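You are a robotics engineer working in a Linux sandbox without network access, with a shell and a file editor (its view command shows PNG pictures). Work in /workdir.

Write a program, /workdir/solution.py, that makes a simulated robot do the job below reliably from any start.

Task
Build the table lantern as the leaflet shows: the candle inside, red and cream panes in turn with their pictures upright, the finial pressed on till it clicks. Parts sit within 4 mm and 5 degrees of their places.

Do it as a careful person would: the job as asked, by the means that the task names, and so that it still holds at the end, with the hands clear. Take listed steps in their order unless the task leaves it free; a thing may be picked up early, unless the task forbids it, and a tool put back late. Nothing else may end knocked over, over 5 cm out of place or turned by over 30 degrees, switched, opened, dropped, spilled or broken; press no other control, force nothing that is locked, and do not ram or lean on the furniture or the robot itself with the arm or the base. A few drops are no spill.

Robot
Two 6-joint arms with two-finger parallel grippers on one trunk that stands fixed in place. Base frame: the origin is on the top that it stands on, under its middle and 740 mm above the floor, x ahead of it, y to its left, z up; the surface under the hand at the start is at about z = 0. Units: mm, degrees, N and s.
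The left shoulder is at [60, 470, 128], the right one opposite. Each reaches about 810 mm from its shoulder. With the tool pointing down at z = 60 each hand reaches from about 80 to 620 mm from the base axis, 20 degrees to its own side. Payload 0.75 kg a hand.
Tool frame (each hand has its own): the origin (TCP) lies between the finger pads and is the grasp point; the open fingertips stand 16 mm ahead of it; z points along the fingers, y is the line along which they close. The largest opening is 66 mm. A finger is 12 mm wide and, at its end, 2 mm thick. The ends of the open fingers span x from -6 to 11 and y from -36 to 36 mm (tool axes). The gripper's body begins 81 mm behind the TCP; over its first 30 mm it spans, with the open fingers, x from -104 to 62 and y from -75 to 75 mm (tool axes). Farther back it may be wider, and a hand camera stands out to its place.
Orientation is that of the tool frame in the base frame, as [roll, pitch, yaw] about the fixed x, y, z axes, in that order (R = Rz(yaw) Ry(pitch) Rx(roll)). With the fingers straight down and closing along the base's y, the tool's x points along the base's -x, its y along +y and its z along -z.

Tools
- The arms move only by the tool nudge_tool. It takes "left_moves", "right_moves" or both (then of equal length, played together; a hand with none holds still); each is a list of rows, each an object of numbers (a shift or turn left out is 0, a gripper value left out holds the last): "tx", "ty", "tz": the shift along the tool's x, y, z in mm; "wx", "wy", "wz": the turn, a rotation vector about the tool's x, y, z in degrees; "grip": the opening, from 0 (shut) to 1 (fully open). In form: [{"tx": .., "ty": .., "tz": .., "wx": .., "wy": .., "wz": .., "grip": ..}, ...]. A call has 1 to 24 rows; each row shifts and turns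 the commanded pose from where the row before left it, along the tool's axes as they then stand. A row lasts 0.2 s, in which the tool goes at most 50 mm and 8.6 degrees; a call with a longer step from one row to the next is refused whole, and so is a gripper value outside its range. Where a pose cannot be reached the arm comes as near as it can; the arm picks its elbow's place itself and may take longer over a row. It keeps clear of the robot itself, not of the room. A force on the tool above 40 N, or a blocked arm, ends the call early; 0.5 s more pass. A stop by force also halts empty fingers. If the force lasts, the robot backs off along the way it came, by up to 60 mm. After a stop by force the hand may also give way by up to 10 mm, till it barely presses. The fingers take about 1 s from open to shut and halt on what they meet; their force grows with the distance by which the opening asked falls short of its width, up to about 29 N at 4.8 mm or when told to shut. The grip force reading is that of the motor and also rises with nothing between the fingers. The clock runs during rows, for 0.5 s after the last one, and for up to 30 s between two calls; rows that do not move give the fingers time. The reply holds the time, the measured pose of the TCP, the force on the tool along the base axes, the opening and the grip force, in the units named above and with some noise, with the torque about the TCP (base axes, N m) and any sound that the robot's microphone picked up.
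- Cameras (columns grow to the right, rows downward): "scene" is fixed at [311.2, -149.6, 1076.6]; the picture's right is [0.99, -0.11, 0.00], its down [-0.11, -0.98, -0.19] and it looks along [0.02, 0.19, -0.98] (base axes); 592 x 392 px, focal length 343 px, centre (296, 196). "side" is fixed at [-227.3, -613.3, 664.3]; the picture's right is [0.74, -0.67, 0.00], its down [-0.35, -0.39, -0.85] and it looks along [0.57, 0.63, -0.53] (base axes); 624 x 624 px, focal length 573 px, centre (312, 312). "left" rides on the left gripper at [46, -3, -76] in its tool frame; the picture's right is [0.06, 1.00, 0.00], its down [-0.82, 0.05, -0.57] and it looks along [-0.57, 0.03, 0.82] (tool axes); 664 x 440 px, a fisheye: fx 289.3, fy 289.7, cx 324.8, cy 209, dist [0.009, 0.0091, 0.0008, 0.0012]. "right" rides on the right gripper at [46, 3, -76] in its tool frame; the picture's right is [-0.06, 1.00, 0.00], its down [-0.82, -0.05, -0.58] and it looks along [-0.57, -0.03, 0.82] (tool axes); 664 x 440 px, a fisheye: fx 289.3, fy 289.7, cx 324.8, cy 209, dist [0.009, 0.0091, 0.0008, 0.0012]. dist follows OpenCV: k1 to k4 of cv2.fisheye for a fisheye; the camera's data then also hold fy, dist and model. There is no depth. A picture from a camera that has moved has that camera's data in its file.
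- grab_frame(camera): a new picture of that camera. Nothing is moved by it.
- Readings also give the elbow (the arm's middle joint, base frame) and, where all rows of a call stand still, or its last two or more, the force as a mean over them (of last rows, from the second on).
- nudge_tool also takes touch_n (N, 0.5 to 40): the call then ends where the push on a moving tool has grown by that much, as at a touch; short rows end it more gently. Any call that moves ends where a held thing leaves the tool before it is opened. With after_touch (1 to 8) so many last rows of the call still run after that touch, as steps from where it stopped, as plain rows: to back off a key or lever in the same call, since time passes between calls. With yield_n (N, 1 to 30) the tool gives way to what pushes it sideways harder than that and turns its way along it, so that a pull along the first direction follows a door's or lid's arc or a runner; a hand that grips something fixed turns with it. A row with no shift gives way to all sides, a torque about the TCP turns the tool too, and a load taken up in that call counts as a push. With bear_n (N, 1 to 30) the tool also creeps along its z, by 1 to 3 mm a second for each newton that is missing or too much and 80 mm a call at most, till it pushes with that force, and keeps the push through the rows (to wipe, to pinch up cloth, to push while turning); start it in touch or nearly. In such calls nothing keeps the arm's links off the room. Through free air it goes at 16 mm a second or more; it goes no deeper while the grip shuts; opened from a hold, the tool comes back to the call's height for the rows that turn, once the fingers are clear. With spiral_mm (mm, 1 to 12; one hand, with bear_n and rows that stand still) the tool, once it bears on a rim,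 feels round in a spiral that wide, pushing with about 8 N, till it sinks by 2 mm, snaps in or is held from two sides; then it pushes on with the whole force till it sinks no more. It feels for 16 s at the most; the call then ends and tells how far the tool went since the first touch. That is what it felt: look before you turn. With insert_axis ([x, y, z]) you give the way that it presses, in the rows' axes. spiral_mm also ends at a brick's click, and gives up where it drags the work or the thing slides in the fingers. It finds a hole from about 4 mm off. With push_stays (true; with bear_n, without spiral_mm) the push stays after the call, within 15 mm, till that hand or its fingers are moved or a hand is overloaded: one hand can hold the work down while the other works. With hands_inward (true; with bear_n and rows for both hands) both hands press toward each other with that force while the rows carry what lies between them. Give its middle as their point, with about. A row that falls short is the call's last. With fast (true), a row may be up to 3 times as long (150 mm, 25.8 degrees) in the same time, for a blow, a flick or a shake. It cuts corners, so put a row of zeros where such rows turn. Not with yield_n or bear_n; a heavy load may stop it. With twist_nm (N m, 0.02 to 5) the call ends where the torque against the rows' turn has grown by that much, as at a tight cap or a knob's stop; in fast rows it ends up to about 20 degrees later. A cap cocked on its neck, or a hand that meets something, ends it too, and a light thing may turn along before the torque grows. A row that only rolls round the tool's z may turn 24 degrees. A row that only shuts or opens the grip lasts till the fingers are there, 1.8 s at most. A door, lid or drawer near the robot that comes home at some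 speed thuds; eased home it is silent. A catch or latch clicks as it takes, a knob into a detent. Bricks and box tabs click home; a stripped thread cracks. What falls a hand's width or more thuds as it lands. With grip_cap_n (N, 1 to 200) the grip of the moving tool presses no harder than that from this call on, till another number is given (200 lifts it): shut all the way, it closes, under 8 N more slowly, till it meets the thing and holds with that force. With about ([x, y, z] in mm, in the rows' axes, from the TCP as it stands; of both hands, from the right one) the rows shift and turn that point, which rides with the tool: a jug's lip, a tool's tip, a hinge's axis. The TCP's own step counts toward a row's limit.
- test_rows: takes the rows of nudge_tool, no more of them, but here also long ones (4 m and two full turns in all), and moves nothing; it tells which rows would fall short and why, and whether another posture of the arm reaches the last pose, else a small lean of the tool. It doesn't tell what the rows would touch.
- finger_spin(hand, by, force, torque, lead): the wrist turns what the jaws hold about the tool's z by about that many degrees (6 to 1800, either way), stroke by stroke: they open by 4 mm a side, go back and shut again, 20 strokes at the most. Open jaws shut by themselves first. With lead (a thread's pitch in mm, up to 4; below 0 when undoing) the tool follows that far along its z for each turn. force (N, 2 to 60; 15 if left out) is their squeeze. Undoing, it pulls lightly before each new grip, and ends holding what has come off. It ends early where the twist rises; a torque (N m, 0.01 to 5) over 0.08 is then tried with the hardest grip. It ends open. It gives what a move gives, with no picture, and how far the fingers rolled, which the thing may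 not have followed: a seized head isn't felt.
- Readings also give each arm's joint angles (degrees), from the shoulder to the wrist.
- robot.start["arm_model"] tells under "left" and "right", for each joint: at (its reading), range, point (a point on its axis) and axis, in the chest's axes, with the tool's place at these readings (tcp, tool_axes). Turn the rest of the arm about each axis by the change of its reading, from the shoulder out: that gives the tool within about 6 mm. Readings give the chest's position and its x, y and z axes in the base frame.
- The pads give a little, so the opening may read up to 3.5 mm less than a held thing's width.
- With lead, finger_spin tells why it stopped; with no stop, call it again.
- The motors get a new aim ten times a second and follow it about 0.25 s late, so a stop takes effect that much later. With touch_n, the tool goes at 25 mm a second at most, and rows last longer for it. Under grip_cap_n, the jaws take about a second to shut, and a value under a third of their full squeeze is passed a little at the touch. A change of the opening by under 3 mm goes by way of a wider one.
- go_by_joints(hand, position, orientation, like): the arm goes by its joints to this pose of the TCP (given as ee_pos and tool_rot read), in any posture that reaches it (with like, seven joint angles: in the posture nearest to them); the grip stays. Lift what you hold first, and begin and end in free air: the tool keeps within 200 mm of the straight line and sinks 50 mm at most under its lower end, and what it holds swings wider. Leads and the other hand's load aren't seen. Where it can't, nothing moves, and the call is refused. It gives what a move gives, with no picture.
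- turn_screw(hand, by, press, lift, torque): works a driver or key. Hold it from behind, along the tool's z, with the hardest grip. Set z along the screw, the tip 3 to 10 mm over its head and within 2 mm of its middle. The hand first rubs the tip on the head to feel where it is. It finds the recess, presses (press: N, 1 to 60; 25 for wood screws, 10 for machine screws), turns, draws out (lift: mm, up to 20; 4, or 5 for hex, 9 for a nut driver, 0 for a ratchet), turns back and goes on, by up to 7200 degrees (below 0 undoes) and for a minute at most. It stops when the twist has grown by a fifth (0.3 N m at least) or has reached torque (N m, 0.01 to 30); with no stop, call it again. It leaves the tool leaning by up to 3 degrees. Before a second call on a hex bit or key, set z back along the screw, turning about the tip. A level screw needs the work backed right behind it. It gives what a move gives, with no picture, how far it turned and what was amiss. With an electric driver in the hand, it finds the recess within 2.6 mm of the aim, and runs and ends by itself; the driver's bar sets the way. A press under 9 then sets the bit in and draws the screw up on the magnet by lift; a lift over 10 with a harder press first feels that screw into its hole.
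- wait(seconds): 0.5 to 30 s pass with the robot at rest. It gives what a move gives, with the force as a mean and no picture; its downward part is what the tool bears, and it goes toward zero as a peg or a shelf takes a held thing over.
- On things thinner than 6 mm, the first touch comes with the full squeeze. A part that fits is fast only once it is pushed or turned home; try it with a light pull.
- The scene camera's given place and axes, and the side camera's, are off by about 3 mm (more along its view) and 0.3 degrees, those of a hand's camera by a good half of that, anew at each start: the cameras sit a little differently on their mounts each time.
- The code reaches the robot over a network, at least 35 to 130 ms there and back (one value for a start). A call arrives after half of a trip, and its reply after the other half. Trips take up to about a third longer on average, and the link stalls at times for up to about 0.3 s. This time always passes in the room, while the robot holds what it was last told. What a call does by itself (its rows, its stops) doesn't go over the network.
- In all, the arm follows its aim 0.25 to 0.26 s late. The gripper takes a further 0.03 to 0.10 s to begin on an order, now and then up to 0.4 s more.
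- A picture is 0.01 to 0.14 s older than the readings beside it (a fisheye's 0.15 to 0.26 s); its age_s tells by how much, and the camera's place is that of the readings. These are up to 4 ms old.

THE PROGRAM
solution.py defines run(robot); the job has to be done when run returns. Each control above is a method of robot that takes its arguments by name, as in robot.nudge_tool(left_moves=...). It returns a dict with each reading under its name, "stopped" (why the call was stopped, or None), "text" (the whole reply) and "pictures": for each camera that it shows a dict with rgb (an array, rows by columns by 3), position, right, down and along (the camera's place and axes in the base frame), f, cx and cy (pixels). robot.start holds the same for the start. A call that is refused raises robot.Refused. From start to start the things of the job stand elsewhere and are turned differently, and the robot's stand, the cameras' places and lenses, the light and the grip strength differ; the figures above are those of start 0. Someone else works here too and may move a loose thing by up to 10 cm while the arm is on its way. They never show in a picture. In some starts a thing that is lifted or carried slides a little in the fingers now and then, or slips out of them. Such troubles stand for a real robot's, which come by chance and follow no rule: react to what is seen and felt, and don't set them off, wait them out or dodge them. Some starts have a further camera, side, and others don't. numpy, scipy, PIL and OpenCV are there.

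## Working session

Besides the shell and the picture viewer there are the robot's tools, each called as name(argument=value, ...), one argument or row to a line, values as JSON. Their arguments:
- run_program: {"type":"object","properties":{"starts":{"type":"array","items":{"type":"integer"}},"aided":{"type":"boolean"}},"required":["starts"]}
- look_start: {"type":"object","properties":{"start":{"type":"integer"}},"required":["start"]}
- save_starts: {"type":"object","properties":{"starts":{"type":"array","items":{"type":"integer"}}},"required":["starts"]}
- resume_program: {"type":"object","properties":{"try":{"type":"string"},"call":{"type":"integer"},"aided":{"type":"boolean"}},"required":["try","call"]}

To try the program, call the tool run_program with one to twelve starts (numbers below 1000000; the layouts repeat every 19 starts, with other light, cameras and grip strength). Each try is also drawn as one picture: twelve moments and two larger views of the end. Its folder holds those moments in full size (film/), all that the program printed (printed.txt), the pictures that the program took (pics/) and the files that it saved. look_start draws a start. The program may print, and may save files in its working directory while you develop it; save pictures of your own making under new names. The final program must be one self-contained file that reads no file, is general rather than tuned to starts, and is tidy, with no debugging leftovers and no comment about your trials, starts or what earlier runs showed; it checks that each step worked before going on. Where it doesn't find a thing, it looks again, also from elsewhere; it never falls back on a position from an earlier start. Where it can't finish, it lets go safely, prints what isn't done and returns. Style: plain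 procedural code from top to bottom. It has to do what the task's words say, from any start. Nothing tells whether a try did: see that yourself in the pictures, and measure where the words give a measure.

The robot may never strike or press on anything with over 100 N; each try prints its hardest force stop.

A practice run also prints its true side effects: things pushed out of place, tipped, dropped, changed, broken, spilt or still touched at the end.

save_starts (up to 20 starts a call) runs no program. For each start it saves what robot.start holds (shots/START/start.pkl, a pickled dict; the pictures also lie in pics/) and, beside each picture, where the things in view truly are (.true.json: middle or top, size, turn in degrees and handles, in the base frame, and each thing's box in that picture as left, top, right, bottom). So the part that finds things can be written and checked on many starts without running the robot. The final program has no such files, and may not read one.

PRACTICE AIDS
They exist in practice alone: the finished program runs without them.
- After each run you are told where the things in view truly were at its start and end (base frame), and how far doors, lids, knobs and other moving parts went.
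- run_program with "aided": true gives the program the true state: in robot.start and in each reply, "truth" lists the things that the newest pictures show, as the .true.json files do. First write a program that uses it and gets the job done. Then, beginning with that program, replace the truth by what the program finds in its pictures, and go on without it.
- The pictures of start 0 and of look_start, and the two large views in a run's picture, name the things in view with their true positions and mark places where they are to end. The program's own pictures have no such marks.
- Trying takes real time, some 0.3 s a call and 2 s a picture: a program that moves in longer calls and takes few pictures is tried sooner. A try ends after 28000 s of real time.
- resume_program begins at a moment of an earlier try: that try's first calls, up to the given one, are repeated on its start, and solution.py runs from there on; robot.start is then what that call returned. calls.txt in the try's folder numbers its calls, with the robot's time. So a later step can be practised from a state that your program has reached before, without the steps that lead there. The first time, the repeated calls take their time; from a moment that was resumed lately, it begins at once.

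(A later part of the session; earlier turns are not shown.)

```bash
cd /workdir; cat src/c_fit.py src/d_parts.py
```

```text
# ---------------------------------------------------------------- fitting outlines to pictures
# An outline is a function of the eye's place in the part's frame. It gives the visible edges as
# rows of nine numbers: a point, the edge's direction there, and a direction towards its darker
# side (zero where either side may be the darker).

def edge_line(a, b, dark=(0, 0, 0), step=2.5, trim=1.5):
    a, b = np.array(a, float), np.array(b, float)
    length = norm(b - a)
    count = max(1, int(round((length - 2 * trim) / step)) + 1)
    at = np.linspace(trim, length - trim, count) if count > 1 else np.array([length / 2])
    along = (b - a) / length
    return np.c_[a + at[:, None] * along, np.tile(np.r_[along, dark], (count, 1))]


def edge_circle(radius, z, count, dark=0.0):
    """dark is 1 where the outside is the darker, -1 where the inside is."""
    out = ring(1, 0, count)
    return np.c_[ring(radius, z, count), ring(1, 0, count, 90), dark * out]


def placed_edges(T, edges):
    R = T[:3, :3].T
    return np.c_[apply(T, edges[:, :3]), edges[:, 3:6] @ R, edges[:, 6:9] @ R]


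def visible_edges(view, outline, T, bodies):
    edges = outline(apply(inv(T), view['T'][:3, 3]))
    return edges[in_sight(view, apply(T, edges[:, :3]), bodies)]


def drawn_edges(view, edges, T):
    """Pixels of the edges, their normals in the picture, and the sign of the step in brightness."""
    edges = placed_edges(T, edges)
    pixels = project(view, edges[:, :3])
    along = project(view, edges[:, :3] + 0.2 * edges[:, 3:6]) - pixels
    normal = np.c_[-along[:, 1], along[:, 0]] / (norm(along, axis=1)[:, None] + 1e-9)
    dark = project(view, edges[:, :3] + 0.2 * edges[:, 6:9]) - pixels
    return pixels, normal, -np.sign((dark * normal).sum(1).round(6))


def edge_profiles(view, pixels, normal, sign, reach):
    """How clear an edge there is at each half pixel along the normals, from 0 to 1."""
    offsets = np.arange(-2 * np.ceil(reach) - 2, 2 * np.ceil(reach) + 3) / 2
    across = np.c_[normal[:, 1], -normal[:, 0]]
    line = pixels[:, None] + offsets[None, :, None] * normal[:, None]
    light = sum(sample(view['light'], line + k * across[:, None]) for k in (-1, 0, 1)) / 3
    step = light[:, 2:] - light[:, :-2]
    size = np.where(sign[:, None] * step.sum(2) < 0, 0.0, norm(step, axis=2))
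    colour = 255 * light ** (1 / GAMMA)
    contrast = norm(colour[:, 2:] - colour[:, :-2], axis=2)
    level = 3.0 + 0.07 * colour[:, 1:-1].mean(2)
    return offsets[1:-1], size, contrast ** 2 / (contrast ** 2 + level ** 2)


def nearest_edges(view, pixels, normal, sign, reach):
    """Offset along the normal and clearness of the best edge within reach of each pixel."""
    offsets, size, clear = edge_profiles(view, pixels, normal, sign, reach)
    peak = (size[:, 1:-1] >= size[:, :-2]) & (size[:, 1:-1] > size[:, 2:])
    worth = peak * clear[:, 1:-1] * np.exp(-0.5 * (offsets[1:-1] / (0.8 * reach)) ** 2)
    k, rows = worth.argmax(1) + 1, np.arange(len(pixels))
    a, b, c = size[rows, k - 1], size[rows, k], size[rows, k + 1]
    fine = np.clip(0.5 * (c - a) / np.maximum(2 * b - a - c, 1e-6), -0.5, 0.5)
    found = worth.max(1) > 0
    return offsets[k] + 0.5 * fine, np.where(found & (clear[rows, k] > 0.25), clear[rows, k], 0.0)


def pixel_rates(view, edges, T, normal):
    """How far each edge moves along its normal for each of six small motions of the part."""
    points = apply(T, edges[:, :3])
    here = project(view, points)
    slope = np.stack([((project(view, points + 0.1 * e) - here) * normal).sum(1) / 0.1 for e in np.eye(3)], 1)
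    return np.c_[slope, np.cross(points - T[:3, 3], slope) * DEG]


def ridge_maps(view):
    """For each of twelve directions, how clear an edge across it each pixel has, plain and signed."""
    if 'ridges' not in view:
        rgb = cv2.GaussianBlur(view['rgb'], (0, 0), 0.5)
        gx, gy = cv2.Sobel(rgb, -1, 1, 0, scale=0.125), cv2.Sobel(rgb, -1, 0, 1, scale=0.125)
        xx, xy, yy = (gx * gx).sum(2), (gx * gy).sum(2), (gy * gy).sum(2)
        level = (4.0 + 0.08 * rgb.mean(2)) ** 2
        plain, rising, falling = [], [], []
        for a in np.arange(12) * 15 * DEG:
            c, s = np.float32(np.cos(a)), np.float32(np.sin(a))
            across = c * c * xx + 2 * c * s * xy + s * s * yy
            clear = np.maximum(across - 2 * (xx + yy - across), 0) / (xx + yy + level)
            up = c * gx.sum(2) + s * gy.sum(2) > 0
            plain.append(clear)
            rising.append(clear * up)
            falling.append(clear * ~up)
        view['ridges'] = np.array([falling, plain, rising], np.float32)
    return view['ridges']


def edge_scores(view, pixels, normal, sign):
    """Mean clearness of edges for many tries at once; pixels is tries by edges by 2."""
    maps = ridge_maps(view)
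    k = np.round(np.arctan2(normal[:, 1], normal[:, 0]) / DEG / 15).astype(int) % 24
    kind = (np.where(k < 12, sign, -sign) + 1).astype(int)
    column = np.clip(pixels[..., 0] + 0.5, 0, maps.shape[3] - 1).astype(int)
    row = np.clip(pixels[..., 1] + 0.5, 0, maps.shape[2] - 1).astype(int)
    return maps[kind, k % 12, row, column].mean(-1)


def rough_poses(view, outline, T, spread, bodies, keep=4, tries=6000):
    """The best few of many poses around T. The columns of spread are motions of one sigma."""
    edges = visible_edges(view, outline, T, bodies)
    if len(edges) < 12:
        return [T]
    edges = edges[np.linspace(0, len(edges) - 1, min(len(edges), 160)).astype(int)]
    pixels, normal, sign = drawn_edges(view, edges, T)
    rate = np.stack([pixel_rates(view, edges, T, np.tile(e, (len(edges), 1))) @ spread for e in np.eye(2)], 1)
    sizes, axes = np.linalg.eigh(np.einsum('nak,nal->kl', rate, rate) / len(edges))
    finer = axes * np.minimum(1, 1.5 / np.sqrt(np.maximum(sizes, 1e-9)))
    random = np.random.default_rng(0)
    z = random.standard_normal((tries, spread.shape[1])) * 1.2
    z[0] = 0
    for width in (2.0, 1.0, 0.5, 0.0):
        score = edge_scores(view, pixels + np.einsum('nak,tk->tna', rate, z), normal, sign)
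        z = z[np.argsort(-(score - 0.004 * (z * z).sum(1)))]
        if width:
            z = np.r_[z[:60], np.repeat(z[:60], 25, 0) + width * random.standard_normal((1500, len(sizes))) @ finer.T]
    best = []
    for candidate in z[:600]:
        if all(norm(rate @ (candidate - other), axis=1).mean() > 2.5 for other in best):
            best.append(candidate)
            if len(best) == keep:
                break
    return [moved(T, spread @ b) for b in best]


def refine(views, outline, T, prior, spread, bodies, reaches=(3.5, 2.5, 1.8, 1.5)):
    """Pulls the outline onto the pictures' edges. Gives the pose, the share of edges met and more."""
    z = np.linalg.lstsq(spread, gap(T, prior), rcond=None)[0]
    result = dict(T=T, share=0.0, count=0, score=0.0, spread=spread)
    for reach in reaches:
        rates, offsets, clear = [], [], []
        for view in views:
            edges = visible_edges(view, outline, T, bodies)
            if len(edges):
                pixels, normal, sign = drawn_edges(view, edges, T)
                offset, clearness = nearest_edges(view, pixels, normal, sign, reach)
                rates.append(pixel_rates(view, edges, T, normal) @ spread)
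                offsets.append(offset)
                clear.append(clearness)
        if sum(map(len, offsets)) < 8:
            return result
        rates, offsets, clear = np.concatenate(rates), np.concatenate(offsets), np.concatenate(clear)
        step = np.zeros(len(z))
        for cut in (1.3 * reach, reach, 0.8 * reach):
            weight = clear * np.maximum(1 - ((offsets - rates @ step) / cut) ** 2, 0) ** 2
            knowledge = (rates.T * weight) @ rates + np.eye(len(z))
            step = np.linalg.solve(knowledge, (rates.T * weight) @ offsets - z)
        z = z + step
        T = moved(prior, spread @ z)
    met = clear * np.exp(-0.5 * ((offsets - rates @ step) / 0.7) ** 2)
    return dict(T=T, share=(met > 0.25).mean(), count=len(met), score=met.mean() - 0.004 * z @ z,
                spread=spread @ np.linalg.cholesky(inv(knowledge)))


def fit(views, outline, T, spread, bodies=(), search=True):
    """The pose near T at which the outline best meets the pictures' edges."""
    starts = [T] + (rough_poses(views[0], outline, T, spread, bodies) if search else [])
    return max((refine(views, outline, start, T, spread, bodies) for start in starts), key=lambda r: r['score'])


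def spread_of(shift, turn, T=None, about=None):
    """Motions of one sigma of the part at T: shifts along the base axes, turns about a point."""
    spread = np.diag(np.r_[np.broadcast_to(shift, 3), np.broadcast_to(turn, 3)].astype(float))
    if about is not None:
        spread[:3, 3:] = np.cross(spread[3:, 3:].T * DEG, T[:3, 3] - about).T
    return spread


# ---------------------------------------------------------------- the parts' shapes

DECK = 26.0
PLINTH_RADIUS, FLANGE_RADIUS, FLANGE_TOP = 82.0, 88.0, 8.0
HOLE_RING, HOLE_RADIUS, WELL_RADIUS = 66.0, 4.9, 20.0
SLOT_RING, SLOT_HALF_LENGTH, SLOT_HALF_WIDTH = 57.13, 25.6, 3.1
FLOOR = 10.0

FINGER = [solid([(9, -0.7, 17.5), (-3, -0.7, 17.5), (9, 3, 17.5), (-3, 3, 17.5),
                 (18, 0.5, -33), (-18, 0.5, -33), (18, 24, -31), (-18, 24, -31)]),
          solid(np.r_[box(-18, 18, 0.5, 24, -34, -31), box(-29, 29, 3, 28, -56, -44), box(-29, 29, 3, 45, -80, -70)])]


def finger_bodies(tool, opening):
    sides = [tool @ np.diag([1, s, 1, 1]) @ pose((0, opening / 2, 0)) for s in (1, -1)]
    return [(piece, side) for side in sides for piece in FINGER]


def cavity_rims():
    """The rims of the slots, the holes and the well, each with a test for being inside it."""
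    rims = []
    a, b = SLOT_HALF_WIDTH, SLOT_HALF_LENGTH
    slot = np.concatenate([edge_line((s * a, -b, 0), (s * a, b, 0), (-s, 0, 0)) for s in (1, -1)]
                          + [edge_line((-a, s * b, 0), (a, s * b, 0), (0, -s, 0), 1.2) for s in (1, -1)])
    for k in range(6):
        rims.append((flat(0, 0, DECK, 30 + 60 * k) @ flat(SLOT_RING, 0), slot,
                     lambda p: np.minimum(a - np.abs(p[:, 0]), b - np.abs(p[:, 1]))))
        rims.append((flat(0, 0, DECK, 60 * k) @ flat(HOLE_RING, 0), edge_circle(HOLE_RADIUS, 0, 14, -1),
                     lambda p: HOLE_RADIUS - norm(p[:, :2], axis=1)))
    rims.append((flat(0, 0, DECK), edge_circle(WELL_RADIUS, 0, 40, -1), lambda p: WELL_RADIUS - norm(p[:, :2], axis=1)))
    return rims


def prism_edges(radius, z, dark=0.0):
    corners = ring(radius, z)
    return np.concatenate([edge_line(corners[k], corners[(k + 1) % 6], dark * ring(1, 0, 6, 30)[k], 3.5, 3) for k in range(6)])


RIMS = cavity_rims()
DECK_EDGES = prism_edges(PLINTH_RADIUS, DECK)
FOOT_EDGES = prism_edges(FLANGE_RADIUS, 0)


def plinth_outline(eye):
    """Rims count where a broad band of dark wall lies next to them."""
    edges = []
    clear = 0.009 * norm(eye - (0, 0, DECK))
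    for T, rim, inside in RIMS:
        seen_from = apply(inv(T), eye)
        wall = np.ones(len(rim), bool)
        for depth in (0.15, clear):
            p = rim[:, :3] + depth * rim[:, 6:9]
            wall &= inside(p + (p - seen_from) * (DECK - FLOOR) / max(seen_from[2], 1.0)) < 0
        edges.append(placed_edges(T, rim[wall]))
    outward = np.cross(DECK_EDGES[:, 3:6], (0, 0, 1))
    slope = ((eye - DECK_EDGES[:, :3]) * outward).sum(1) / max(eye[2] - DECK, 1.0)
    flange = (FLANGE_RADIUS - PLINTH_RADIUS) * 0.866 + slope * (DECK - FLANGE_TOP)
    edges.append(DECK_EDGES[(flange < 0) | (slope * (DECK - FLANGE_TOP) > clear)])
    return np.concatenate(edges)


def turned_outline(profile, creases=(), dark=0.0, step=2.0):
    """The outline of a round part with this profile of (radius, height), from the foot up."""
    profile = np.array([(0, profile[0][1])] + list(profile) + [(0, profile[-1][1])], float)
    runs = np.diff(profile, axis=0)
    normals = np.c_[runs[:, 1], -runs[:, 0]] / norm(runs, axis=1)[:, None]
    bodies = [(solid(np.r_[ring(max(r0 - 0.2, 0.1), z0 + 0.1, 20), ring(max(r1 - 0.2, 0.1), z1 - 0.1, 20)]), np.eye(4))
              for (r0, z0), (r1, z1) in zip(profile, profile[1:]) if z1 - z0 > 0.5]

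    def outline(eye):
        edges = []
        bearing, distance = np.arctan2(eye[1], eye[0]), np.hypot(eye[0], eye[1]) + 1e-6
        for k in range(1, len(runs)):
            (r, z), (nr, nz) = profile[k], normals[k]
            if normals[k - 1, 0] * nz - normals[k - 1, 1] * nr > 0.05 and r > 2:
                circle = edge_circle(r, z, int(max(16, 7 * r / step)))
                out = np.cross(circle[:, 3:6], (0, 0, 1))
                facing = [((eye - circle[:, :3]) * (n[0] * out + (0, 0, n[1]))).sum(1) > 0 for n in normals[k - 1:k + 1]]
                rim = facing[0] != facing[1]
                circle[rim, 6:9] = dark * (normals[k - 1, 0] * out[rim] + (0, 0, normals[k - 1, 1])
                                           + nr * out[rim] + (0, 0, nz))
                edges.append(circle[rim | (facing[0] & facing[1] & (z in creases))])
            cosine = (r * nr + (z - eye[2]) * nz) / (distance * max(nr, 1e-6))
            if abs(cosine) < 1 and norm(runs[k]) > 3:
                for a in bearing + np.arccos(cosine) * np.array([1, -1]):
                    out = np.array([np.cos(a), np.sin(a), 0])
                    edges.append(edge_line(r * out + (0, 0, z), profile[k + 1, 0] * out + (0, 0, profile[k + 1, 1]),
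                                           dark * out, max(1.5 * step, norm(runs[k]) / 16), 1.0))
        edges = np.concatenate(edges)
        return edges[~hidden(eye, edges[:, :3], bodies)]

    return outline


def box_edges(corners, step):
    """The twelve edges of a box, each with the normals of the two faces that meet there."""
    middle, edges = corners.mean(0), []
    for i, a in enumerate(corners):
        for axis, bit in enumerate((4, 2, 1)):
            if not i & bit:
                faces = np.delete(np.diag(np.sign(a - middle)), axis, 0)
                edges.append((edge_line(a, corners[i | bit], -faces.sum(0), step, 1.0), faces))
    return edges


PANE_HEIGHT, PANE_HALF_WIDTH, PANE_HALF_THICKNESS = 112.9, 24.65, 2.4
PICTURE_HALF_WIDTH, PICTURE_FOOT, PICTURE_TOP = 20.9, 15.9, 108.35
PANE_CORNERS = box(-PANE_HALF_THICKNESS, PANE_HALF_THICKNESS, -PANE_HALF_WIDTH, PANE_HALF_WIDTH, 0, PANE_HEIGHT)
PANE_EDGES = box_edges(PANE_CORNERS, 2.0)


def pane_outline(eye):
    edges = [line for line, faces in PANE_EDGES if ((faces @ (eye - line[0, :3])) > 0).sum() == 1]
    x, y = np.sign(eye[0]) * PANE_HALF_THICKNESS, PICTURE_HALF_WIDTH
    if abs(eye[0]) > 0.08 * norm(eye):
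        edges += [edge_line((x, s * y, PICTURE_FOOT), (x, s * y, PICTURE_TOP), (0, s, 0), 3.0) for s in (1, -1)]
        edges += [edge_line((x, -y, z), (x, y, z), (0, 0, s), 1.5) for z, s in ((PICTURE_FOOT, -1), (PICTURE_TOP, 1))]
    return np.concatenate(edges)


POST_HEIGHT, PEG = 124.0, 12.0
POST_PROFILE = [(2.6, 0), (4.3, 4), (4.3, PEG), (6.5, PEG), (6.5, POST_HEIGHT - PEG), (4.3, POST_HEIGHT - PEG),
                (4.3, POST_HEIGHT - 4), (2.6, POST_HEIGHT)]
CANDLE_PROFILE = [(19, 0), (19, 56), (17.8, 57.5), (1.5, 57.5), (3.9, 64.6), (0.5, 75)]
FINIAL_PROFILE = [(12.8, 0), (12.8, 15), (10.5, 15.1), (5, 20), (8.9, 24.5), (8.9, 28), (0.6, 39)]
KNOB_PROFILE = [(17, 44), (17, 58), (2.6, 58), (2.6, 70), (1.5, 71)]
POST_BANDS = np.concatenate([edge_circle(6.5, z, count) + np.r_[np.zeros(8), -1] for z, count in ((26.5, 30), (99.5, 30))])
plain_post_outline = turned_outline(POST_PROFILE, creases=(POST_HEIGHT,), dark=-1.0, step=1.0)
candle_outline = turned_outline(CANDLE_PROFILE)
finial_outline = turned_outline(FINIAL_PROFILE, creases=(15, 28), step=1.2)
knob_outline = turned_outline(KNOB_PROFILE, creases=(58,))


def post_outline(eye):
    facing = ((eye - POST_BANDS[:, :3])[:, :2] * POST_BANDS[:, :2]).sum(1) > 0.3 * 6.5 * norm(eye[:2])
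    return np.r_[plain_post_outline(eye), POST_BANDS[facing]]


EAVE_RADIUS, EAVE_FOOT, EAVE_TOP, KNOB_TOP, PIN_TOP = 96.0, 14.0, 18.0, 58.0, 71.0
RIB_RADIUS, RIB_COURSE = 1.7, [(96, 19.1), (55.3, 27.0), (24, 41.7)]
RIB_LINES = np.concatenate([edge_line(a, b, step=3.5, trim=4) for foot, head in zip(RIB_COURSE, RIB_COURSE[1:])
                            for a, b in zip(ring(*foot), ring(*head))])
EAVE_EDGES = prism_edges(EAVE_RADIUS, EAVE_FOOT), prism_edges(EAVE_RADIUS, EAVE_TOP)
ROOF_COVER = [(solid(corners), np.eye(4)) for corners in (
    np.r_[ring(95, 14), ring(95, 17), ring(55, 25)], np.r_[ring(55, 25), ring(24, 39.5)], np.r_[ring(19, 44, 12), ring(19, 60, 12)])]


def roof_outline(eye):
    low, high = EAVE_EDGES
    outside = ((eye - high[:, :3]) * np.cross(high[:, 3:6], (0, 0, 1))).sum(1) > 0
    side = np.cross(RIB_LINES[:, 3:6], eye - RIB_LINES[:, :3])
    side /= norm(side, axis=1)[:, None]
    edges = np.concatenate([high[~outside], low[outside]]
                           + [np.c_[RIB_LINES[:, :3] + s * RIB_RADIUS * side, RIB_LINES[:, 3:6], -s * side] for s in (1, -1)])
    return np.r_[edges[~hidden(eye, edges[:, :3], ROOF_COVER)], knob_outline(eye)]


BAR_TOP, BAR_HALF_LENGTH = 19.0, 130.0
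BARS = [(-105.0, 14.0), (0.0, 12.2), (90.0, 12.2)]
BAR_EDGES = [edge for x, half in BARS
             for edge in box_edges(box(x - half, x + half, -BAR_HALF_LENGTH, BAR_HALF_LENGTH, 5, BAR_TOP), 4.0)]
BAR_BODIES = [solid(box(x - half + 0.5, x + half - 0.5, -129.5, 129.5, 4, BAR_TOP - 0.3)) for x, half in BARS]


def rack_outline(eye):
    edges = []
    for line, faces in BAR_EDGES:
        if faces[1, 2] > 0:
            side = faces[0] @ (eye - line[0, :3]) / norm(eye - line[:, :3], axis=1) ** 2
            edges.append(np.c_[line[:, :6], np.outer(side > 0, faces[0])][(side < 0) | (side > 6e-4)])
    return np.concatenate(edges)
```

```bash
cd /workdir; cat src/e_kin.py src/f_arm.py
```

```text
# ---------------------------------------------------------------- the arms' kinematics

JOINTS = [0, 1, 3, 4, 5, 6]


def make_chain(start, side):
    model = start['arm_model'][side]
    chest = from_axes(start['chest axes'], start['chest position'])
    axes = np.array(model['axis'], float)[JOINTS] @ chest[:3, :3].T
    return dict(axes=axes / norm(axes, axis=1)[:, None], points=apply(chest, np.array(model['point'])[JOINTS]),
                at=np.array(model['at'], float)[JOINTS], range=np.array(model['range'], float)[JOINTS],
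                tool=chest @ from_axes(model['tool_axes'], model['tcp']))


def links(chain, q):
    """The tool's pose, and the joints' axes and points, at the joint angles q."""
    T, axes, points = np.eye(4), np.empty((6, 3)), np.empty((6, 3))
    for j in range(6):
        axes[j], points[j] = T[:3, :3] @ chain['axes'][j], T[:3, :3] @ chain['points'][j] + T[:3, 3]
        step = pose(turn=chain['axes'][j] * (q[j] - chain['at'][j]))
        step[:3, 3] = chain['points'][j] - step[:3, :3] @ chain['points'][j]
        T = T @ step
    return T @ chain['tool'], axes, points


def forward(chain, q):
    return links(chain, q)[0]


def joint_rates(chain, q, point=None):
    """The tool's pose, and the motion of a point on it for a degree of each joint."""
    T, axes, points = links(chain, q)
    point = T[:3, 3] if point is None else point
    return T, np.r_[np.cross(axes, point - points).T * DEG, axes.T]


def solve(chain, T, q):
    """The joint angles near q that put the tool at T, or None."""
    q = np.array(q, float)
    for _ in range(30):
        here, rates = joint_rates(chain, q)
        miss = gap(T, here)
        if np.abs(miss).max() < 2e-3:
            return q
        step = np.linalg.solve(rates.T @ rates + 1e-4 * np.eye(6), rates.T @ miss)
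        q += step / max(1, np.abs(step).max() / 20)
    return None


def grip_pose(position, yaw, pitch=0.0):
    """The tool pointing down, its camera behind it as seen along yaw, its tip pitched ahead."""
    return flat(*position, yaw) @ pose(turn=(0, 180 - pitch, 0))


def rows_between(A, B):
    """Rows from pose A to pose B, rounded as the robot rounds them, each with the pose at which it ends."""
    whole, start, rows = gap(B, A), A, []
    count = int(max(1, np.ceil(norm(whole[:3]) / 48), np.ceil(norm(whole[3:]) / 8.4)))
    for k in range(count):
        step = motion(inv(A) @ moved(start, whole * (k + 1) / count))
        step = np.r_[step[:3].round(1), step[3:].round(2)]
        A = A @ pose(step[:3], step[3:])
        rows.append((dict(zip(('tx', 'ty', 'tz', 'wx', 'wy', 'wz'), map(float, step))), A))
    return rows


def read_pose(reply, side):
    T = pose(reply[side + '_ee_pos'])
    T[:3, :3] = Rotation.from_euler('xyz', reply[side + '_tool_rot'], degrees=True).as_matrix()
    return T


# ---------------------------------------------------------------- where the hands truly are
# The joints' readings, the arms' feet and the hand cameras' mounts are all a little off. These
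# errors are estimated together with the places of the large things, from every picture of them.

SIDES = ('left', 'right')
ERRORS = {'left': slice(0, 18), 'right': slice(18, 36), 'plinth': slice(36, 39), 'rack': slice(39, 42), 'roof': slice(42, 45)}
ARM_DOUBT = [1.0, 0.7, 0.7, 2.2, 2.2, 2.5] + [1.3] * 3 + [0.2] * 3 + [1.5] * 3 + [0.3] * 3


def make_world(robot):
    world = dict(robot=robot, x=np.zeros(45), P=np.diag(np.array(ARM_DOUBT * 2 + [100.0] * 9) ** 2),
                 level={'plinth': 0.0, 'rack': 0.0, 'roof': TRAY_FLOOR}, known=set(), parts=[], tray=None, leaflet=None, sounds='')
    for side in SIDES:
        tool = read_pose(robot.start, side)
        lens = dict(make_view(robot.start['pictures'][side]), side=side)
        world[side] = dict(chain=make_chain(robot.start, side), aim=tool, way=np.zeros(6), calibrated=False,
                           lens=lens, camera=inv(tool) @ lens['T'],
                           lag=np.array([[-0.2, -1.0, -0.45, -0.6, -0.3, -0.2], [0.2, 0.1, 0.45, 0.6, 0.3, 0.2]]))
    take_reply(world, robot.start)
    return world


def take_reply(world, reply):
    world['reply'] = reply
    world['sounds'] += str(reply.get('heard', ''))
    for side in SIDES:
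        arm, tool = world[side], read_pose(reply, side)
        angles = np.array(reply[side + '_joint angles'], float)[JOINTS]
        exact = solve(arm['chain'], tool, angles)
        arm['q'] = exact if exact is not None and np.abs(exact - angles).max() < 1.5 else angles
        arm['opening'] = reply[side + '_width']


def foot_error(world, side, x):
    foot = pose(world[side]['chain']['points'][0])
    return foot @ pose(x[12:15], x[15:18]) @ inv(foot)


def tool_pose(world, side, q=None, x=None):
    x = (world['x'] if x is None else x)[ERRORS[side]]
    q = world[side]['q'] if q is None else q
    return foot_error(world, side, x) @ forward(world[side]['chain'], q + x[:6])


def camera_mount(world, side, x=None):
    x = (world['x'] if x is None else x)[ERRORS[side]]
    return world[side]['camera'] @ pose(x[6:9], x[9:12])


def joints_for(world, side, T, near):
    """The joint readings at which the tool truly stands at T, or None."""
    x = world['x'][ERRORS[side]]
    q = solve(world[side]['chain'], inv(foot_error(world, side, x)) @ T, near + x[:6])
    return None if q is None else q - x[:6]


def thing_pose(world, name, x=None):
    a, b, yaw = (world['x'] if x is None else x)[ERRORS[name]]
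    return flat(a, b, world['level'][name], yaw)


def set_thing(world, name, T, shift, turn):
    k = ERRORS[name]
    world['x'][k] = T[0, 3], T[1, 3], yaw_of(T)
    world['P'][k, :] = world['P'][:, k] = 0
    world['P'][k, k] = np.diag([shift, shift, turn]) ** 2
    world['known'].add(name)


def loosen(world, name, shift, turn):
    """Allows for a thing having been nudged."""
    world['P'][ERRORS[name], ERRORS[name]] += np.diag([shift, shift, turn]) ** 2


def error_rates(world, view, point, x, name=None):
    """How a thing at the point seems to move in a hand's picture with each of the errors."""
    side = view['side']
    rates = np.zeros((6, len(x)))
    camera = tool_pose(world, side, view['q'], x) @ camera_mount(world, side, x)
    foot = pose(world[side]['chain']['points'][0])
    rigid = [np.block([[T[:3, :3], np.cross(T[:3, :3].T * DEG, point - T[:3, 3]).T], [np.zeros((3, 3)), T[:3, :3]]])
             for T in (camera, foot)]
    rates[:, ERRORS[side]] = -np.hstack([joint_rates(world[side]['chain'], view['q'] + x[ERRORS[side]][:6], point)[1]] + rigid)
    if name:
        rates[[0, 1, 5], np.arange(len(x))[ERRORS[name]]] = 1
    return rates


def unexplained(view, T):
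    slack = spread_of(0.5, 0.25, T, view['T'][:3, 3])
    return slack @ slack.T + np.diag([0.1] * 3 + [0.1] * 3) ** 2


def doubt(world, view, T, name=None, extra=np.zeros((6, 6))):
    """One-sigma motions by which a thing may seem out of its expected place T in a hand's picture."""
    rates = error_rates(world, view, T[:3, 3], world['x'], name)
    return np.linalg.cholesky(rates @ world['P'] @ rates.T + unexplained(view, T) + extra @ extra.T)


def learn(world, view, name, found):
    """Takes in that a hand's picture showed the named thing as found."""
    side, x = view['side'], world['x']
    in_camera = inv(view['T']) @ found['T']
    noise = 2 * found['spread'] @ found['spread'].T + unexplained(view, found['T'])
    for _ in range(3):
        seen = tool_pose(world, side, view['q'], x) @ camera_mount(world, side, x) @ in_camera
        rates = error_rates(world, view, seen[:3, 3], x, name)
        gain = world['P'] @ rates.T @ inv(rates @ world['P'] @ rates.T + noise)
        x = world['x'] + gain @ (gap(seen, thing_pose(world, name, x)) + rates @ (x - world['x']))
    P = world['P'] - gain @ rates @ world['P']
    world['x'], world['P'] = x, (P + P.T) / 2
    aim_view(world, view)
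    found['T'] = view['T'] @ in_camera


def aim_view(world, view):
    view['tool'] = tool_pose(world, view['side'], view['q'])
    view['T'] = view['tool'] @ camera_mount(world, view['side'])
    view['blocks'] = finger_bodies(view['tool'], view['opening'])


def hand_view(world, side):
    """A picture from a hand's camera once the arm has come to rest."""
    take_reply(world, world['robot'].wait(seconds=0.5))
    view = make_view(world['robot'].grab_frame(camera=side)['pictures'][side])
    view.update(side=side, q=world[side]['q'].copy(), opening=world[side]['opening'])
    aim_view(world, view)
    return view


# ---------------------------------------------------------------- moving
# A joint stays stuck till its aim is some way off, and then trails it by that much. arm['lag'] holds
# this lag for moving backwards and forwards; it is added to every aim and learned anew from each move.
LAG_LIMIT = np.array([0.5, 1.4, 1.0, 1.0, 0.7, 0.5])


def nudge(world, side, rows, aim):
    """Plays rows that end at the aim. False if the robot stopped early."""
    try:
        reply = world['robot'].nudge_tool(**{side + '_moves': list(rows)})
    except world['robot'].Refused as why:
        raise Trouble('a move of the %s arm was refused (%s)' % (side, why))
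    take_reply(world, reply)
    world[side]['aim'] = read_pose(reply, side) if reply['stopped'] else aim
    return not reply['stopped']


def send(world, side, aims):
    """Plays the aims (poses in the terms of the readings). False if the robot stopped early."""
    rows = []
    for aim in aims:
        rows += rows_between(rows[-1][1] if rows else world[side]['aim'], aim)
    for k in range(0, len(rows), 24):
        some, ends = zip(*rows[k:k + 24])
        if not nudge(world, side, some, ends[-1]):
            return False
    return True


def set_grip(world, side, opening):
    rows = [dict(grip=float(np.clip(opening / 66.0, 0, 1))), dict(tx=0.0), dict(tx=0.0)]
    if not nudge(world, side, rows, world[side]['aim']) and opening > 0:
        nudge(world, side, rows, world[side]['aim'])


def drive(world, side, path, learning=True):
    """Moves the joints through the readings in path, with their lag made good."""
    arm = world[side]
    path = np.array([arm['q']] + list(path))
    way, turning_point, aims = np.zeros(6), path[0].copy(), []
    for q in path[1:]:
        change = q - turning_point
        moving = (np.abs(change) > 0.02) | (change * way > 0)
        way = np.where(moving, np.sign(change), way)
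        turning_point = np.where(moving, q, turning_point)
        aim = turning_point + arm['lag'].mean(0) + way * (arm['lag'][1] - arm['lag'][0]) / 2
        aims.append(forward(arm['chain'], aim))
    arm['way'] = way
    if not send(world, side, aims):
        return False
    if learning and np.abs(path[-1] - arm['q']).max() > 4:
        arm['aim'] = forward(arm['chain'], arm['q'] + aim - path[-1])
        return False
    for j in np.flatnonzero(way) if learning else []:
        k = int(way[j] > 0)
        stuck = way[j] * (arm['q'][j] - path[0, j]) < 0.03 and len(path) == 2
        arm['lag'][k, j] += np.clip(aim[j] - arm['q'][j] - arm['lag'][k, j], -1, 1) * (1.0 if stuck else 0.7)
    arm['lag'] = arm['lag'].mean(0) + np.outer([-1, 1], np.clip((arm['lag'][1] - arm['lag'][0]) / 2, 0.08, LAG_LIMIT))
    return True


def go_on(world, side, path):
    """Carries the last move on through the path. No joint turns back, so that its lag stays the same."""
    arm = world[side]
    aim = solve(arm['chain'], arm['aim'], arm['q'])
    changes = np.array(path) - arm['q']
    changes[(changes * arm['way'] < 0) & (np.abs(changes[-1]) < 0.2)] = 0
    return send(world, side, [forward(arm['chain'], aim + change) for change in changes])


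def line_path(world, side, poses, stride=30.0, swing=6.0, start=None):
    """Joint readings along straight lines through the poses, or None if one is out of reach."""
    q = world[side]['q'] if start is None else start
    here, path = tool_pose(world, side, q), []
    for T in poses:
        d = gap(T, here)
        count = int(max(1, np.ceil(norm(d[:3]) / stride), np.ceil(norm(d[3:]) / swing)))
        for k in range(count):
            q = joints_for(world, side, moved(here, d * (k + 1) / count), q)
            if q is None:
                return None
            path.append(q)
        here = T
    return path
```

```bash
cd /workdir; cat src/g_find.py src/h_room.py
```

```text
# ---------------------------------------------------------------- finding things by their colours
# A picture is laid out as a map of the table at a thing's height. The thing is where the map has
# its colour within its shape and not around it.

MAP_STEP, MAP_CORNER, MAP_SIZE = 2.5, np.array([-150.0, -560.0]), (320, 448)
MAP_POINTS = MAP_CORNER + MAP_STEP * np.stack(np.indices(MAP_SIZE), -1)
ROUND_THINGS = {'plinth': (20, 78, 86, 100), 'roof': (21, 84, 92, 106), 'candle': (57, 15, 24, 32), 'finial': (16, 10, 17, 24)}
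USUAL_TABLE = (0.05, -0.17, 4.85)
TRAY, RACK_TRAY, RACK_TRAY_SHIFT, TRAY_FLOOR, TRAY_RIM = (142, 132), (143, 141), -15, 5.0, 13.0


def ramp(value, low, high):
    return np.clip((value - low) / (high - low), 0, 1)


def tints(view):
    """Each pixel's redness, blueness and brightness, as logarithms relative to the table's."""
    if 'tints' not in view:
        rgb = np.maximum(view['rgb'], 4)
        tint = np.log(np.stack([rgb[..., 0] / rgb[..., 1], rgb[..., 2] / rgb[..., 1], rgb.mean(2)], -1))
        pixels = project(view, np.insert(MAP_POINTS[60:240:3, 40:-40:3].reshape(-1, 2), 2, 0, axis=1))
        table = sample(tint, pixels[in_picture(view, pixels)])
        table = table[(np.abs(table - USUAL_TABLE) < (0.12, 0.14, 0.55)).all(1)]
        view['tints'] = tint - np.float32(np.median(table, 0) if len(table) > 200 else USUAL_TABLE)
    return np.moveaxis(view['tints'], 2, 0)


def likeness(view, name):
    red, blue, bright = tints(view)
    if name == 'plinth':
        return ramp(red, 0.05, 0.15) * ramp(red, 0.85, 0.7) * ramp(bright, 0.25, 0.1)
    if name == 'roof':
        return ramp(red, 0.2, 0.75)
    if name == 'finial':
        return ramp(blue, -0.2, -0.55) * ramp(red + blue / 2, 0.25, 0.05)
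    if name == 'tray':
        return ramp(red, -0.08, -0.2) * ramp(bright, -1.5, -1.1)
    if name == 'leaflet':
        return ramp(bright, -0.1, 0.5)
    return ramp(bright, -0.1, 0.5) * ramp(blue, 0.0, -0.08) * ramp(blue, -0.45, -0.3)


def match(views, name, z, shapes, bodies=()):
    """For each place on the map, how well the best of the shapes (inside, around) fits, and which."""
    points = np.insert(MAP_POINTS.reshape(-1, 2), 2, z, axis=1)
    total, weight = np.zeros((len(shapes),) + MAP_SIZE), np.zeros((len(shapes),) + MAP_SIZE)
    for view in views:
        seen = in_sight(view, points, bodies).reshape(MAP_SIZE).astype(np.float32)
        like = seen * sample(likeness(view, name).astype(np.float32), project(view, points)).reshape(MAP_SIZE)
        for k, masks in enumerate(shapes):
            sums = [[cv2.filter2D(image, -1, mask / np.float32(mask.sum()), borderType=cv2.BORDER_CONSTANT)
                     for image in (like, seen)] for mask in masks]
            (inside, inside_seen), (around, around_seen) = sums
            trust = ramp(np.minimum(inside_seen, around_seen), 0.3, 0.8)
            total[k] += trust * (inside / np.maximum(inside_seen, 0.1) - around / np.maximum(around_seen, 0.1))
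            weight[k] += trust
    score = total / np.maximum(weight, 1)
    return score.max(0), score.argmax(0)


def shape_grid(reach, yaw=0.0):
    steps = np.arange(-int(reach / MAP_STEP), int(reach / MAP_STEP) + 1) * MAP_STEP
    x, y = np.meshgrid(steps, steps, indexing='ij')
    c, s = np.cos(yaw * DEG), np.sin(yaw * DEG)
    return c * x + s * y, c * y - s * x


def round_places(views, name, bodies=(), count=5, about=None, level=0.0):
    """The likeliest places of a round thing, best first, each as (score, place)."""
    z, inner, near, far = ROUND_THINGS[name]
    r = np.hypot(*shape_grid(far))
    score = match(views, name, level + z, [(r <= inner, (r >= near) & (r <= far))], bodies)[0]
    if about is not None:
        score[norm(MAP_POINTS - about, axis=2) > 30] = -1
    places = []
    for _ in range(count):
        best = np.unravel_index(score.argmax(), MAP_SIZE)
        places.append((score[best], MAP_POINTS[best]))
        score[norm(MAP_POINTS - MAP_POINTS[best], axis=2) < near] = -1
    return places


def best_turned(views, name, z, shape, reach, allowed):
    """The score and pose of a thing that stands about square to the robot."""
    yaws = np.arange(-21, 22, 3)
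    score, which = match(views, name, z, [shape(*shape_grid(reach, yaw)) for yaw in yaws])
    best = np.unravel_index(np.where(allowed, score, -1).argmax(), MAP_SIZE)
    return score[best], flat(*MAP_POINTS[best], 0, yaws[which[best]])


def tray_shape(x, y):
    edge = np.maximum(np.abs(x) - TRAY[0], np.abs(y) - TRAY[1])
    return (edge < 0) & (edge > -12), (edge > 0) & (edge < 12)


def rack_shape(x, y):
    edge = np.maximum(np.abs(x - RACK_TRAY_SHIFT) - RACK_TRAY[0], np.abs(y) - RACK_TRAY[1])
    bars = np.any([(np.abs(x - at) < half) & (np.abs(y) < BAR_HALF_LENGTH) for at, half in BARS], 0)
    return (edge < 0) & ~bars & ((edge > -12) | (np.abs(y) > 80)), ((edge > 0) & (edge < 12)) | bars


def leaflet_shape(x, y):
    return (np.abs(y) < 200) & (x > 0) & (x < 15), (np.abs(y) < 200) & (x < 0) & (x > -15)


# ---------------------------------------------------------------- the parts and the room around them
# A part has a pose, 'at', in a frame: that of a large thing, of a hand, or of the table (None).

def column(radius, z0, z1, count=10):
    return np.r_[ring(radius, z0, count), ring(radius, z1, count)]


PAD = np.array([2.5, 0, 10])


def make_holds(grip, pitches, widths, cost=0.0):
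    """Ways to hold a part from its top, with the TCP at grip, the better ones first.
    widths: the opening to take it, while it is held, and to let it go."""
    return [dict(zip(('open', 'width', 'let go'), widths), grasp=grip_pose(grip, 0, pitch), tilt=0, cost=cost + 0.25 * rank)
            for rank, pitch in enumerate(pitches)]


def side_holds(height, angles, widths, cost):
    """Ways to hold a part that lies on its side. angles: the tool's pitch to the part's axis, and the
    part's tilt when it is set down; from a small tilt it falls onto its foot."""
    return [dict(hold, grasp=hold['grasp'] @ pose(-PAD), tilt=tilt) for pitch, tilt in angles
            for hold in make_holds((0, 0, height), [pitch], widths, cost)]


def make_kind(outline, hulls, turns, holds, depths, play, spare=()):
    """turns: how many turns about its axis leave it alike. spare: more holds, only for setting it aside.
    depths: how far it goes into its seat, and how far the hand takes it. play: its room in the seat."""
    return dict(outline=outline, bodies=[solid(hull) for hull in hulls], skin=np.concatenate(hulls),
                turns=np.arange(turns) * 360.0 / turns, holds=holds, spare=list(spare), hold=holds[0],
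                depth=depths[0], carried=depths[1], play=play)


LYING_DOWN = [(pitch, np.sign(pitch) * 90) for pitch in (90, -90, 110, -115, 70, -65)]
CANDLE_WIDTHS, FINIAL_WIDTHS = (62, 36.3, 50), (38, 24.4, 36)
KINDS = {
    'candle': make_kind(candle_outline, [column(18.8, 0, 57), column(3, 57, 74, 5)], 24,
                        make_holds((0, 0, 48), (10, 20, 30), CANDLE_WIDTHS), (16.0, 15.0), 1.3,
                        side_holds(38, [(65, 10), (-60, -14), (55, 5), (-50, -8), (70, 14)], CANDLE_WIDTHS, 0.5)
                        + side_holds(30, LYING_DOWN, CANDLE_WIDTHS, 4.0)),
    'pane': make_kind(pane_outline, [np.concatenate([box(-2.2, 2.2, -y, y, 0.2, 112.7) for y in (8, 24.45)])], 2,
                      make_holds((0, 0, 112), (20, 25, 15, 30), (62, 48.4, 55)), (16.0, 11.5), 0.9),
    'post': make_kind(post_outline, [column(6.2, PEG, POST_HEIGHT - PEG), column(3, 0, POST_HEIGHT, 5)], 24,
                      make_holds((-2, 0, 124.5), (20, 28), (30, 11.7, 22)), (12.0, 7.5), 2.2),
    'roof': make_kind(roof_outline, [np.concatenate([ring(r, 0, 18) for r in (25, 50, 71)] + [column(82, 0, 14, 6)]),
                                     np.r_[column(95, 14, 17, 6), ring(82, 14, 6, 30), ring(24, 39)], column(16.5, 39, 57.7)], 6,
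                      make_holds((0, 0, 62), (10, 20), (60, 33.3, 50)), (12.0, 12.0), 2.5),
    'finial': make_kind(finial_outline, [column(12.5, 0, 15), column(7, 15, 36, 6)], 24,
                        make_holds((0, 0, 21), (10, 20, 0, 30), FINIAL_WIDTHS), (13.0, 13.0), 1.2,
                        make_holds((0, 0, 36), (10, 20, 0), (32, 16.6, 32), 0.8)
                        + side_holds(9, [(65, 22), (-60, -27), (55, 14), (-50, -18), (70, 27)], FINIAL_WIDTHS, 0.5)
                        + side_holds(8, LYING_DOWN, FINIAL_WIDTHS, 4.0))}

POST_TURNS = np.r_[0, np.arange(75, 286, 15)]
SWAYING_BODIES = {'candle': solid(column(19.5, 0, 57, 16)), 'post': solid(column(7.5, PEG, POST_HEIGHT)),
                  'pane': solid(np.r_[box(-2.6, 2.6, -24.8, 24.8, 16, 17), box(-6.5, 6.5, -25.8, 25.8, 113, 114)])}

ROOF_LEVEL = 126.0
CANDLE_SEAT, ROOF_SEAT, FINIAL_SEAT = flat(0, 0, FLOOR), flat(0, 0, ROOF_LEVEL), flat(0, 0, KNOB_TOP)
PANE_SEATS = [flat(0, 0, FLOOR, 30 + 60 * k) @ flat(SLOT_RING, 0) for k in range(6)]
POST_SEATS = [flat(0, 0, DECK - PEG, 60 * k) @ flat(HOLE_RING, 0) for k in range(6)]
RACKED_PANES = [flat(x, y, 5) for x in (0, 90) for y in (-90, 0, 90)]
RACKED_POSTS = [flat(-105, y, 7) for y in np.arange(-112.5, 113, 45)]

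PLINTH_BODIES = [solid(column(PLINTH_RADIUS - 0.3, 0, DECK - 0.3, 6)), solid(column(FLANGE_RADIUS, 0, FLANGE_TOP, 6))]
TRUNK_BODIES = [solid(column(58, 0, 110)), solid(column(34, 0, 900))]
LEAFLET_BODY = solid([(x, y, z) for y in (-230, 230) for x, z in ((-4, 0), (160, 285), (160, 0))])
WALL_BODIES = [solid(box(370, 500, -1200, 500, 0, 900)), solid(box(-800, 500, 325, 500, 0, 900))]


def rim_bodies(half_x, half_y):
    return [solid(box(*sorted((s * half_x, s * (half_x - 5))), -half_y, half_y, 0, TRAY_RIM)) for s in (1, -1)] \
        + [solid(box(-half_x, half_x, *sorted((s * half_y, s * (half_y - 5))), 0, TRAY_RIM)) for s in (1, -1)]


TRAY_BODIES, RACK_TRAY_BODIES = rim_bodies(*TRAY), rim_bodies(*RACK_TRAY)


def add_part(world, name, kind, frame, at):
    part = dict(KINDS[kind], name=name, kind=kind, frame=frame, at=at, found=True, seated=False, tries=0, misses=0, spot=None)
    world['parts'].append(part)
    return part


def part_named(world, name):
    return next(part for part in world['parts'] if part['name'] == name)


def held_part(world, side):
    return next((part for part in world['parts'] if part['frame'] == side), None)


def frame_pose(world, frame):
    if frame is None:
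        return np.eye(4)
    return tool_pose(world, frame) if frame in SIDES else thing_pose(world, frame)


def part_pose(world, part):
    return frame_pose(world, part['frame']) @ part['at']


def resting(T):
    """Pose T of a round part without its turn about its own axis: upright, or tipped about its level y axis."""
    if lean_of(T) < 8:
        return flat(*T[:3, 3])
    return flat(*T[:3, 3], bearing_of(T[:3, 2])) @ pose(turn=(0, lean_of(T), 0))


def tipped(part, tilt):
    """The part's pose when it is tipped about its y axis, with its lowest point at the height 0."""
    T = pose(turn=(0, tilt, 0))
    return raised(T, -apply(T, part['skin'])[:, 2].min()) if tilt else T


def work_bodies(world, without=(), held=False):
    """The things on the table, as (planes, pose)."""
    bodies = []
    for name, pieces in (('plinth', PLINTH_BODIES), ('rack', BAR_BODIES)):
        if name in world['known'] and name not in without:
            bodies += [(body, thing_pose(world, name)) for body in pieces]
    for part in world['parts']:
        if part['found'] and part['name'] not in without and (held or part['frame'] not in SIDES):
            bodies += [(body, part_pose(world, part)) for body in part['bodies']]
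    return bodies


def tray_bodies(world):
    bodies = [] if world['tray'] is None else [(body, world['tray']) for body in TRAY_BODIES]
    if 'rack' in world['known']:
        bodies += [(body, thing_pose(world, 'rack') @ flat(RACK_TRAY_SHIFT, 0)) for body in RACK_TRAY_BODIES]
    return bodies


def wall_bodies(world):
    """The robot's trunk, the leaflet, and the walls of the corner in which the rack stands."""
    bodies = [(body, np.eye(4)) for body in TRUNK_BODIES]
    if world['leaflet'] is not None:
        bodies.append((LEAFLET_BODY, world['leaflet']))
    if 'rack' in world['known']:
        bodies += [(body, thing_pose(world, 'rack')) for body in WALL_BODIES]
    return bodies


def stacked(bodies):
    """All the bodies' planes in base axes, as one array."""
    planes = [planes @ inv(T) for planes, T in bodies] or [np.array([[0, 0, 0, 1e3]])]
    most = max(map(len, planes))
    return np.array([np.resize(some, (most, 4)) for some in planes], np.float32)


def distances(stack, points):
    """How far each point is from the nearest body, or a little less."""
    lifted = np.c_[points, np.ones(len(points))].astype(np.float32)
    return (stack.reshape(-1, 4) @ lifted.T).reshape(stack.shape[:2] + (-1,)).max(1).min(0)


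def slab_points(x0, x1, y0, y1, levels):
    x, y = np.linspace(x0, x1, int((x1 - x0) / 12) + 2), np.linspace(y0, y1, int((y1 - y0) / 12) + 2)
    return [(a, b, z) for z in levels for a in x for b in y if z == levels[0] or a in x[[0, -1]] or b in y[[0, -1]]]


HAND_POINTS = np.array(slab_points(-40, 40, -75, 75, (-81, -125)) + slab_points(-104, 62, -28, 28, (-81, -135))
                       + slab_points(50, 62, -22, 22, (-66,)))
FINGER_POINTS = np.array([(x * half, y * thick, z) for z, half, thick in (
    (17, 8, 3), (8, 10, 7), (-4, 12, 12), (-18, 15, 18), (-32, 18, 24), (-50, 29, 30), (-70, 29, 45))
    for x in (-1, 0, 1) for y in (0, 1)])
LIMB_RADIUS, ELBOW_RADIUS, WRIST_LENGTH = 40.0, 76.0, 200.0


def finger_points(opening):
    one = FINGER_POINTS + (0, opening / 2, 0)
    return np.r_[one, one * (1, -1, 1)]


def limb_points(world, side, q):
    joints = links(world[side]['chain'], q)[2]
    return np.r_[np.linspace(joints[1], joints[2], 4)[2:], np.linspace(joints[2], joints[4], 8)[1:], joints[5:]]


def arm_bodies(world, side):
    """Rough bodies of an arm, for what it hides from the scene camera."""
    joints = links(world[side]['chain'], world[side]['q'])[2]
    lump = box(-35, 35, -35, 35, -35, 35)
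    return [(solid(np.r_[lump + joints[a], lump + joints[b]]), np.eye(4)) for a, b in ((1, 2), (2, 4), (4, 5))] \
        + [(solid(np.r_[HAND_POINTS, finger_points(66)]), tool_pose(world, side))]
```

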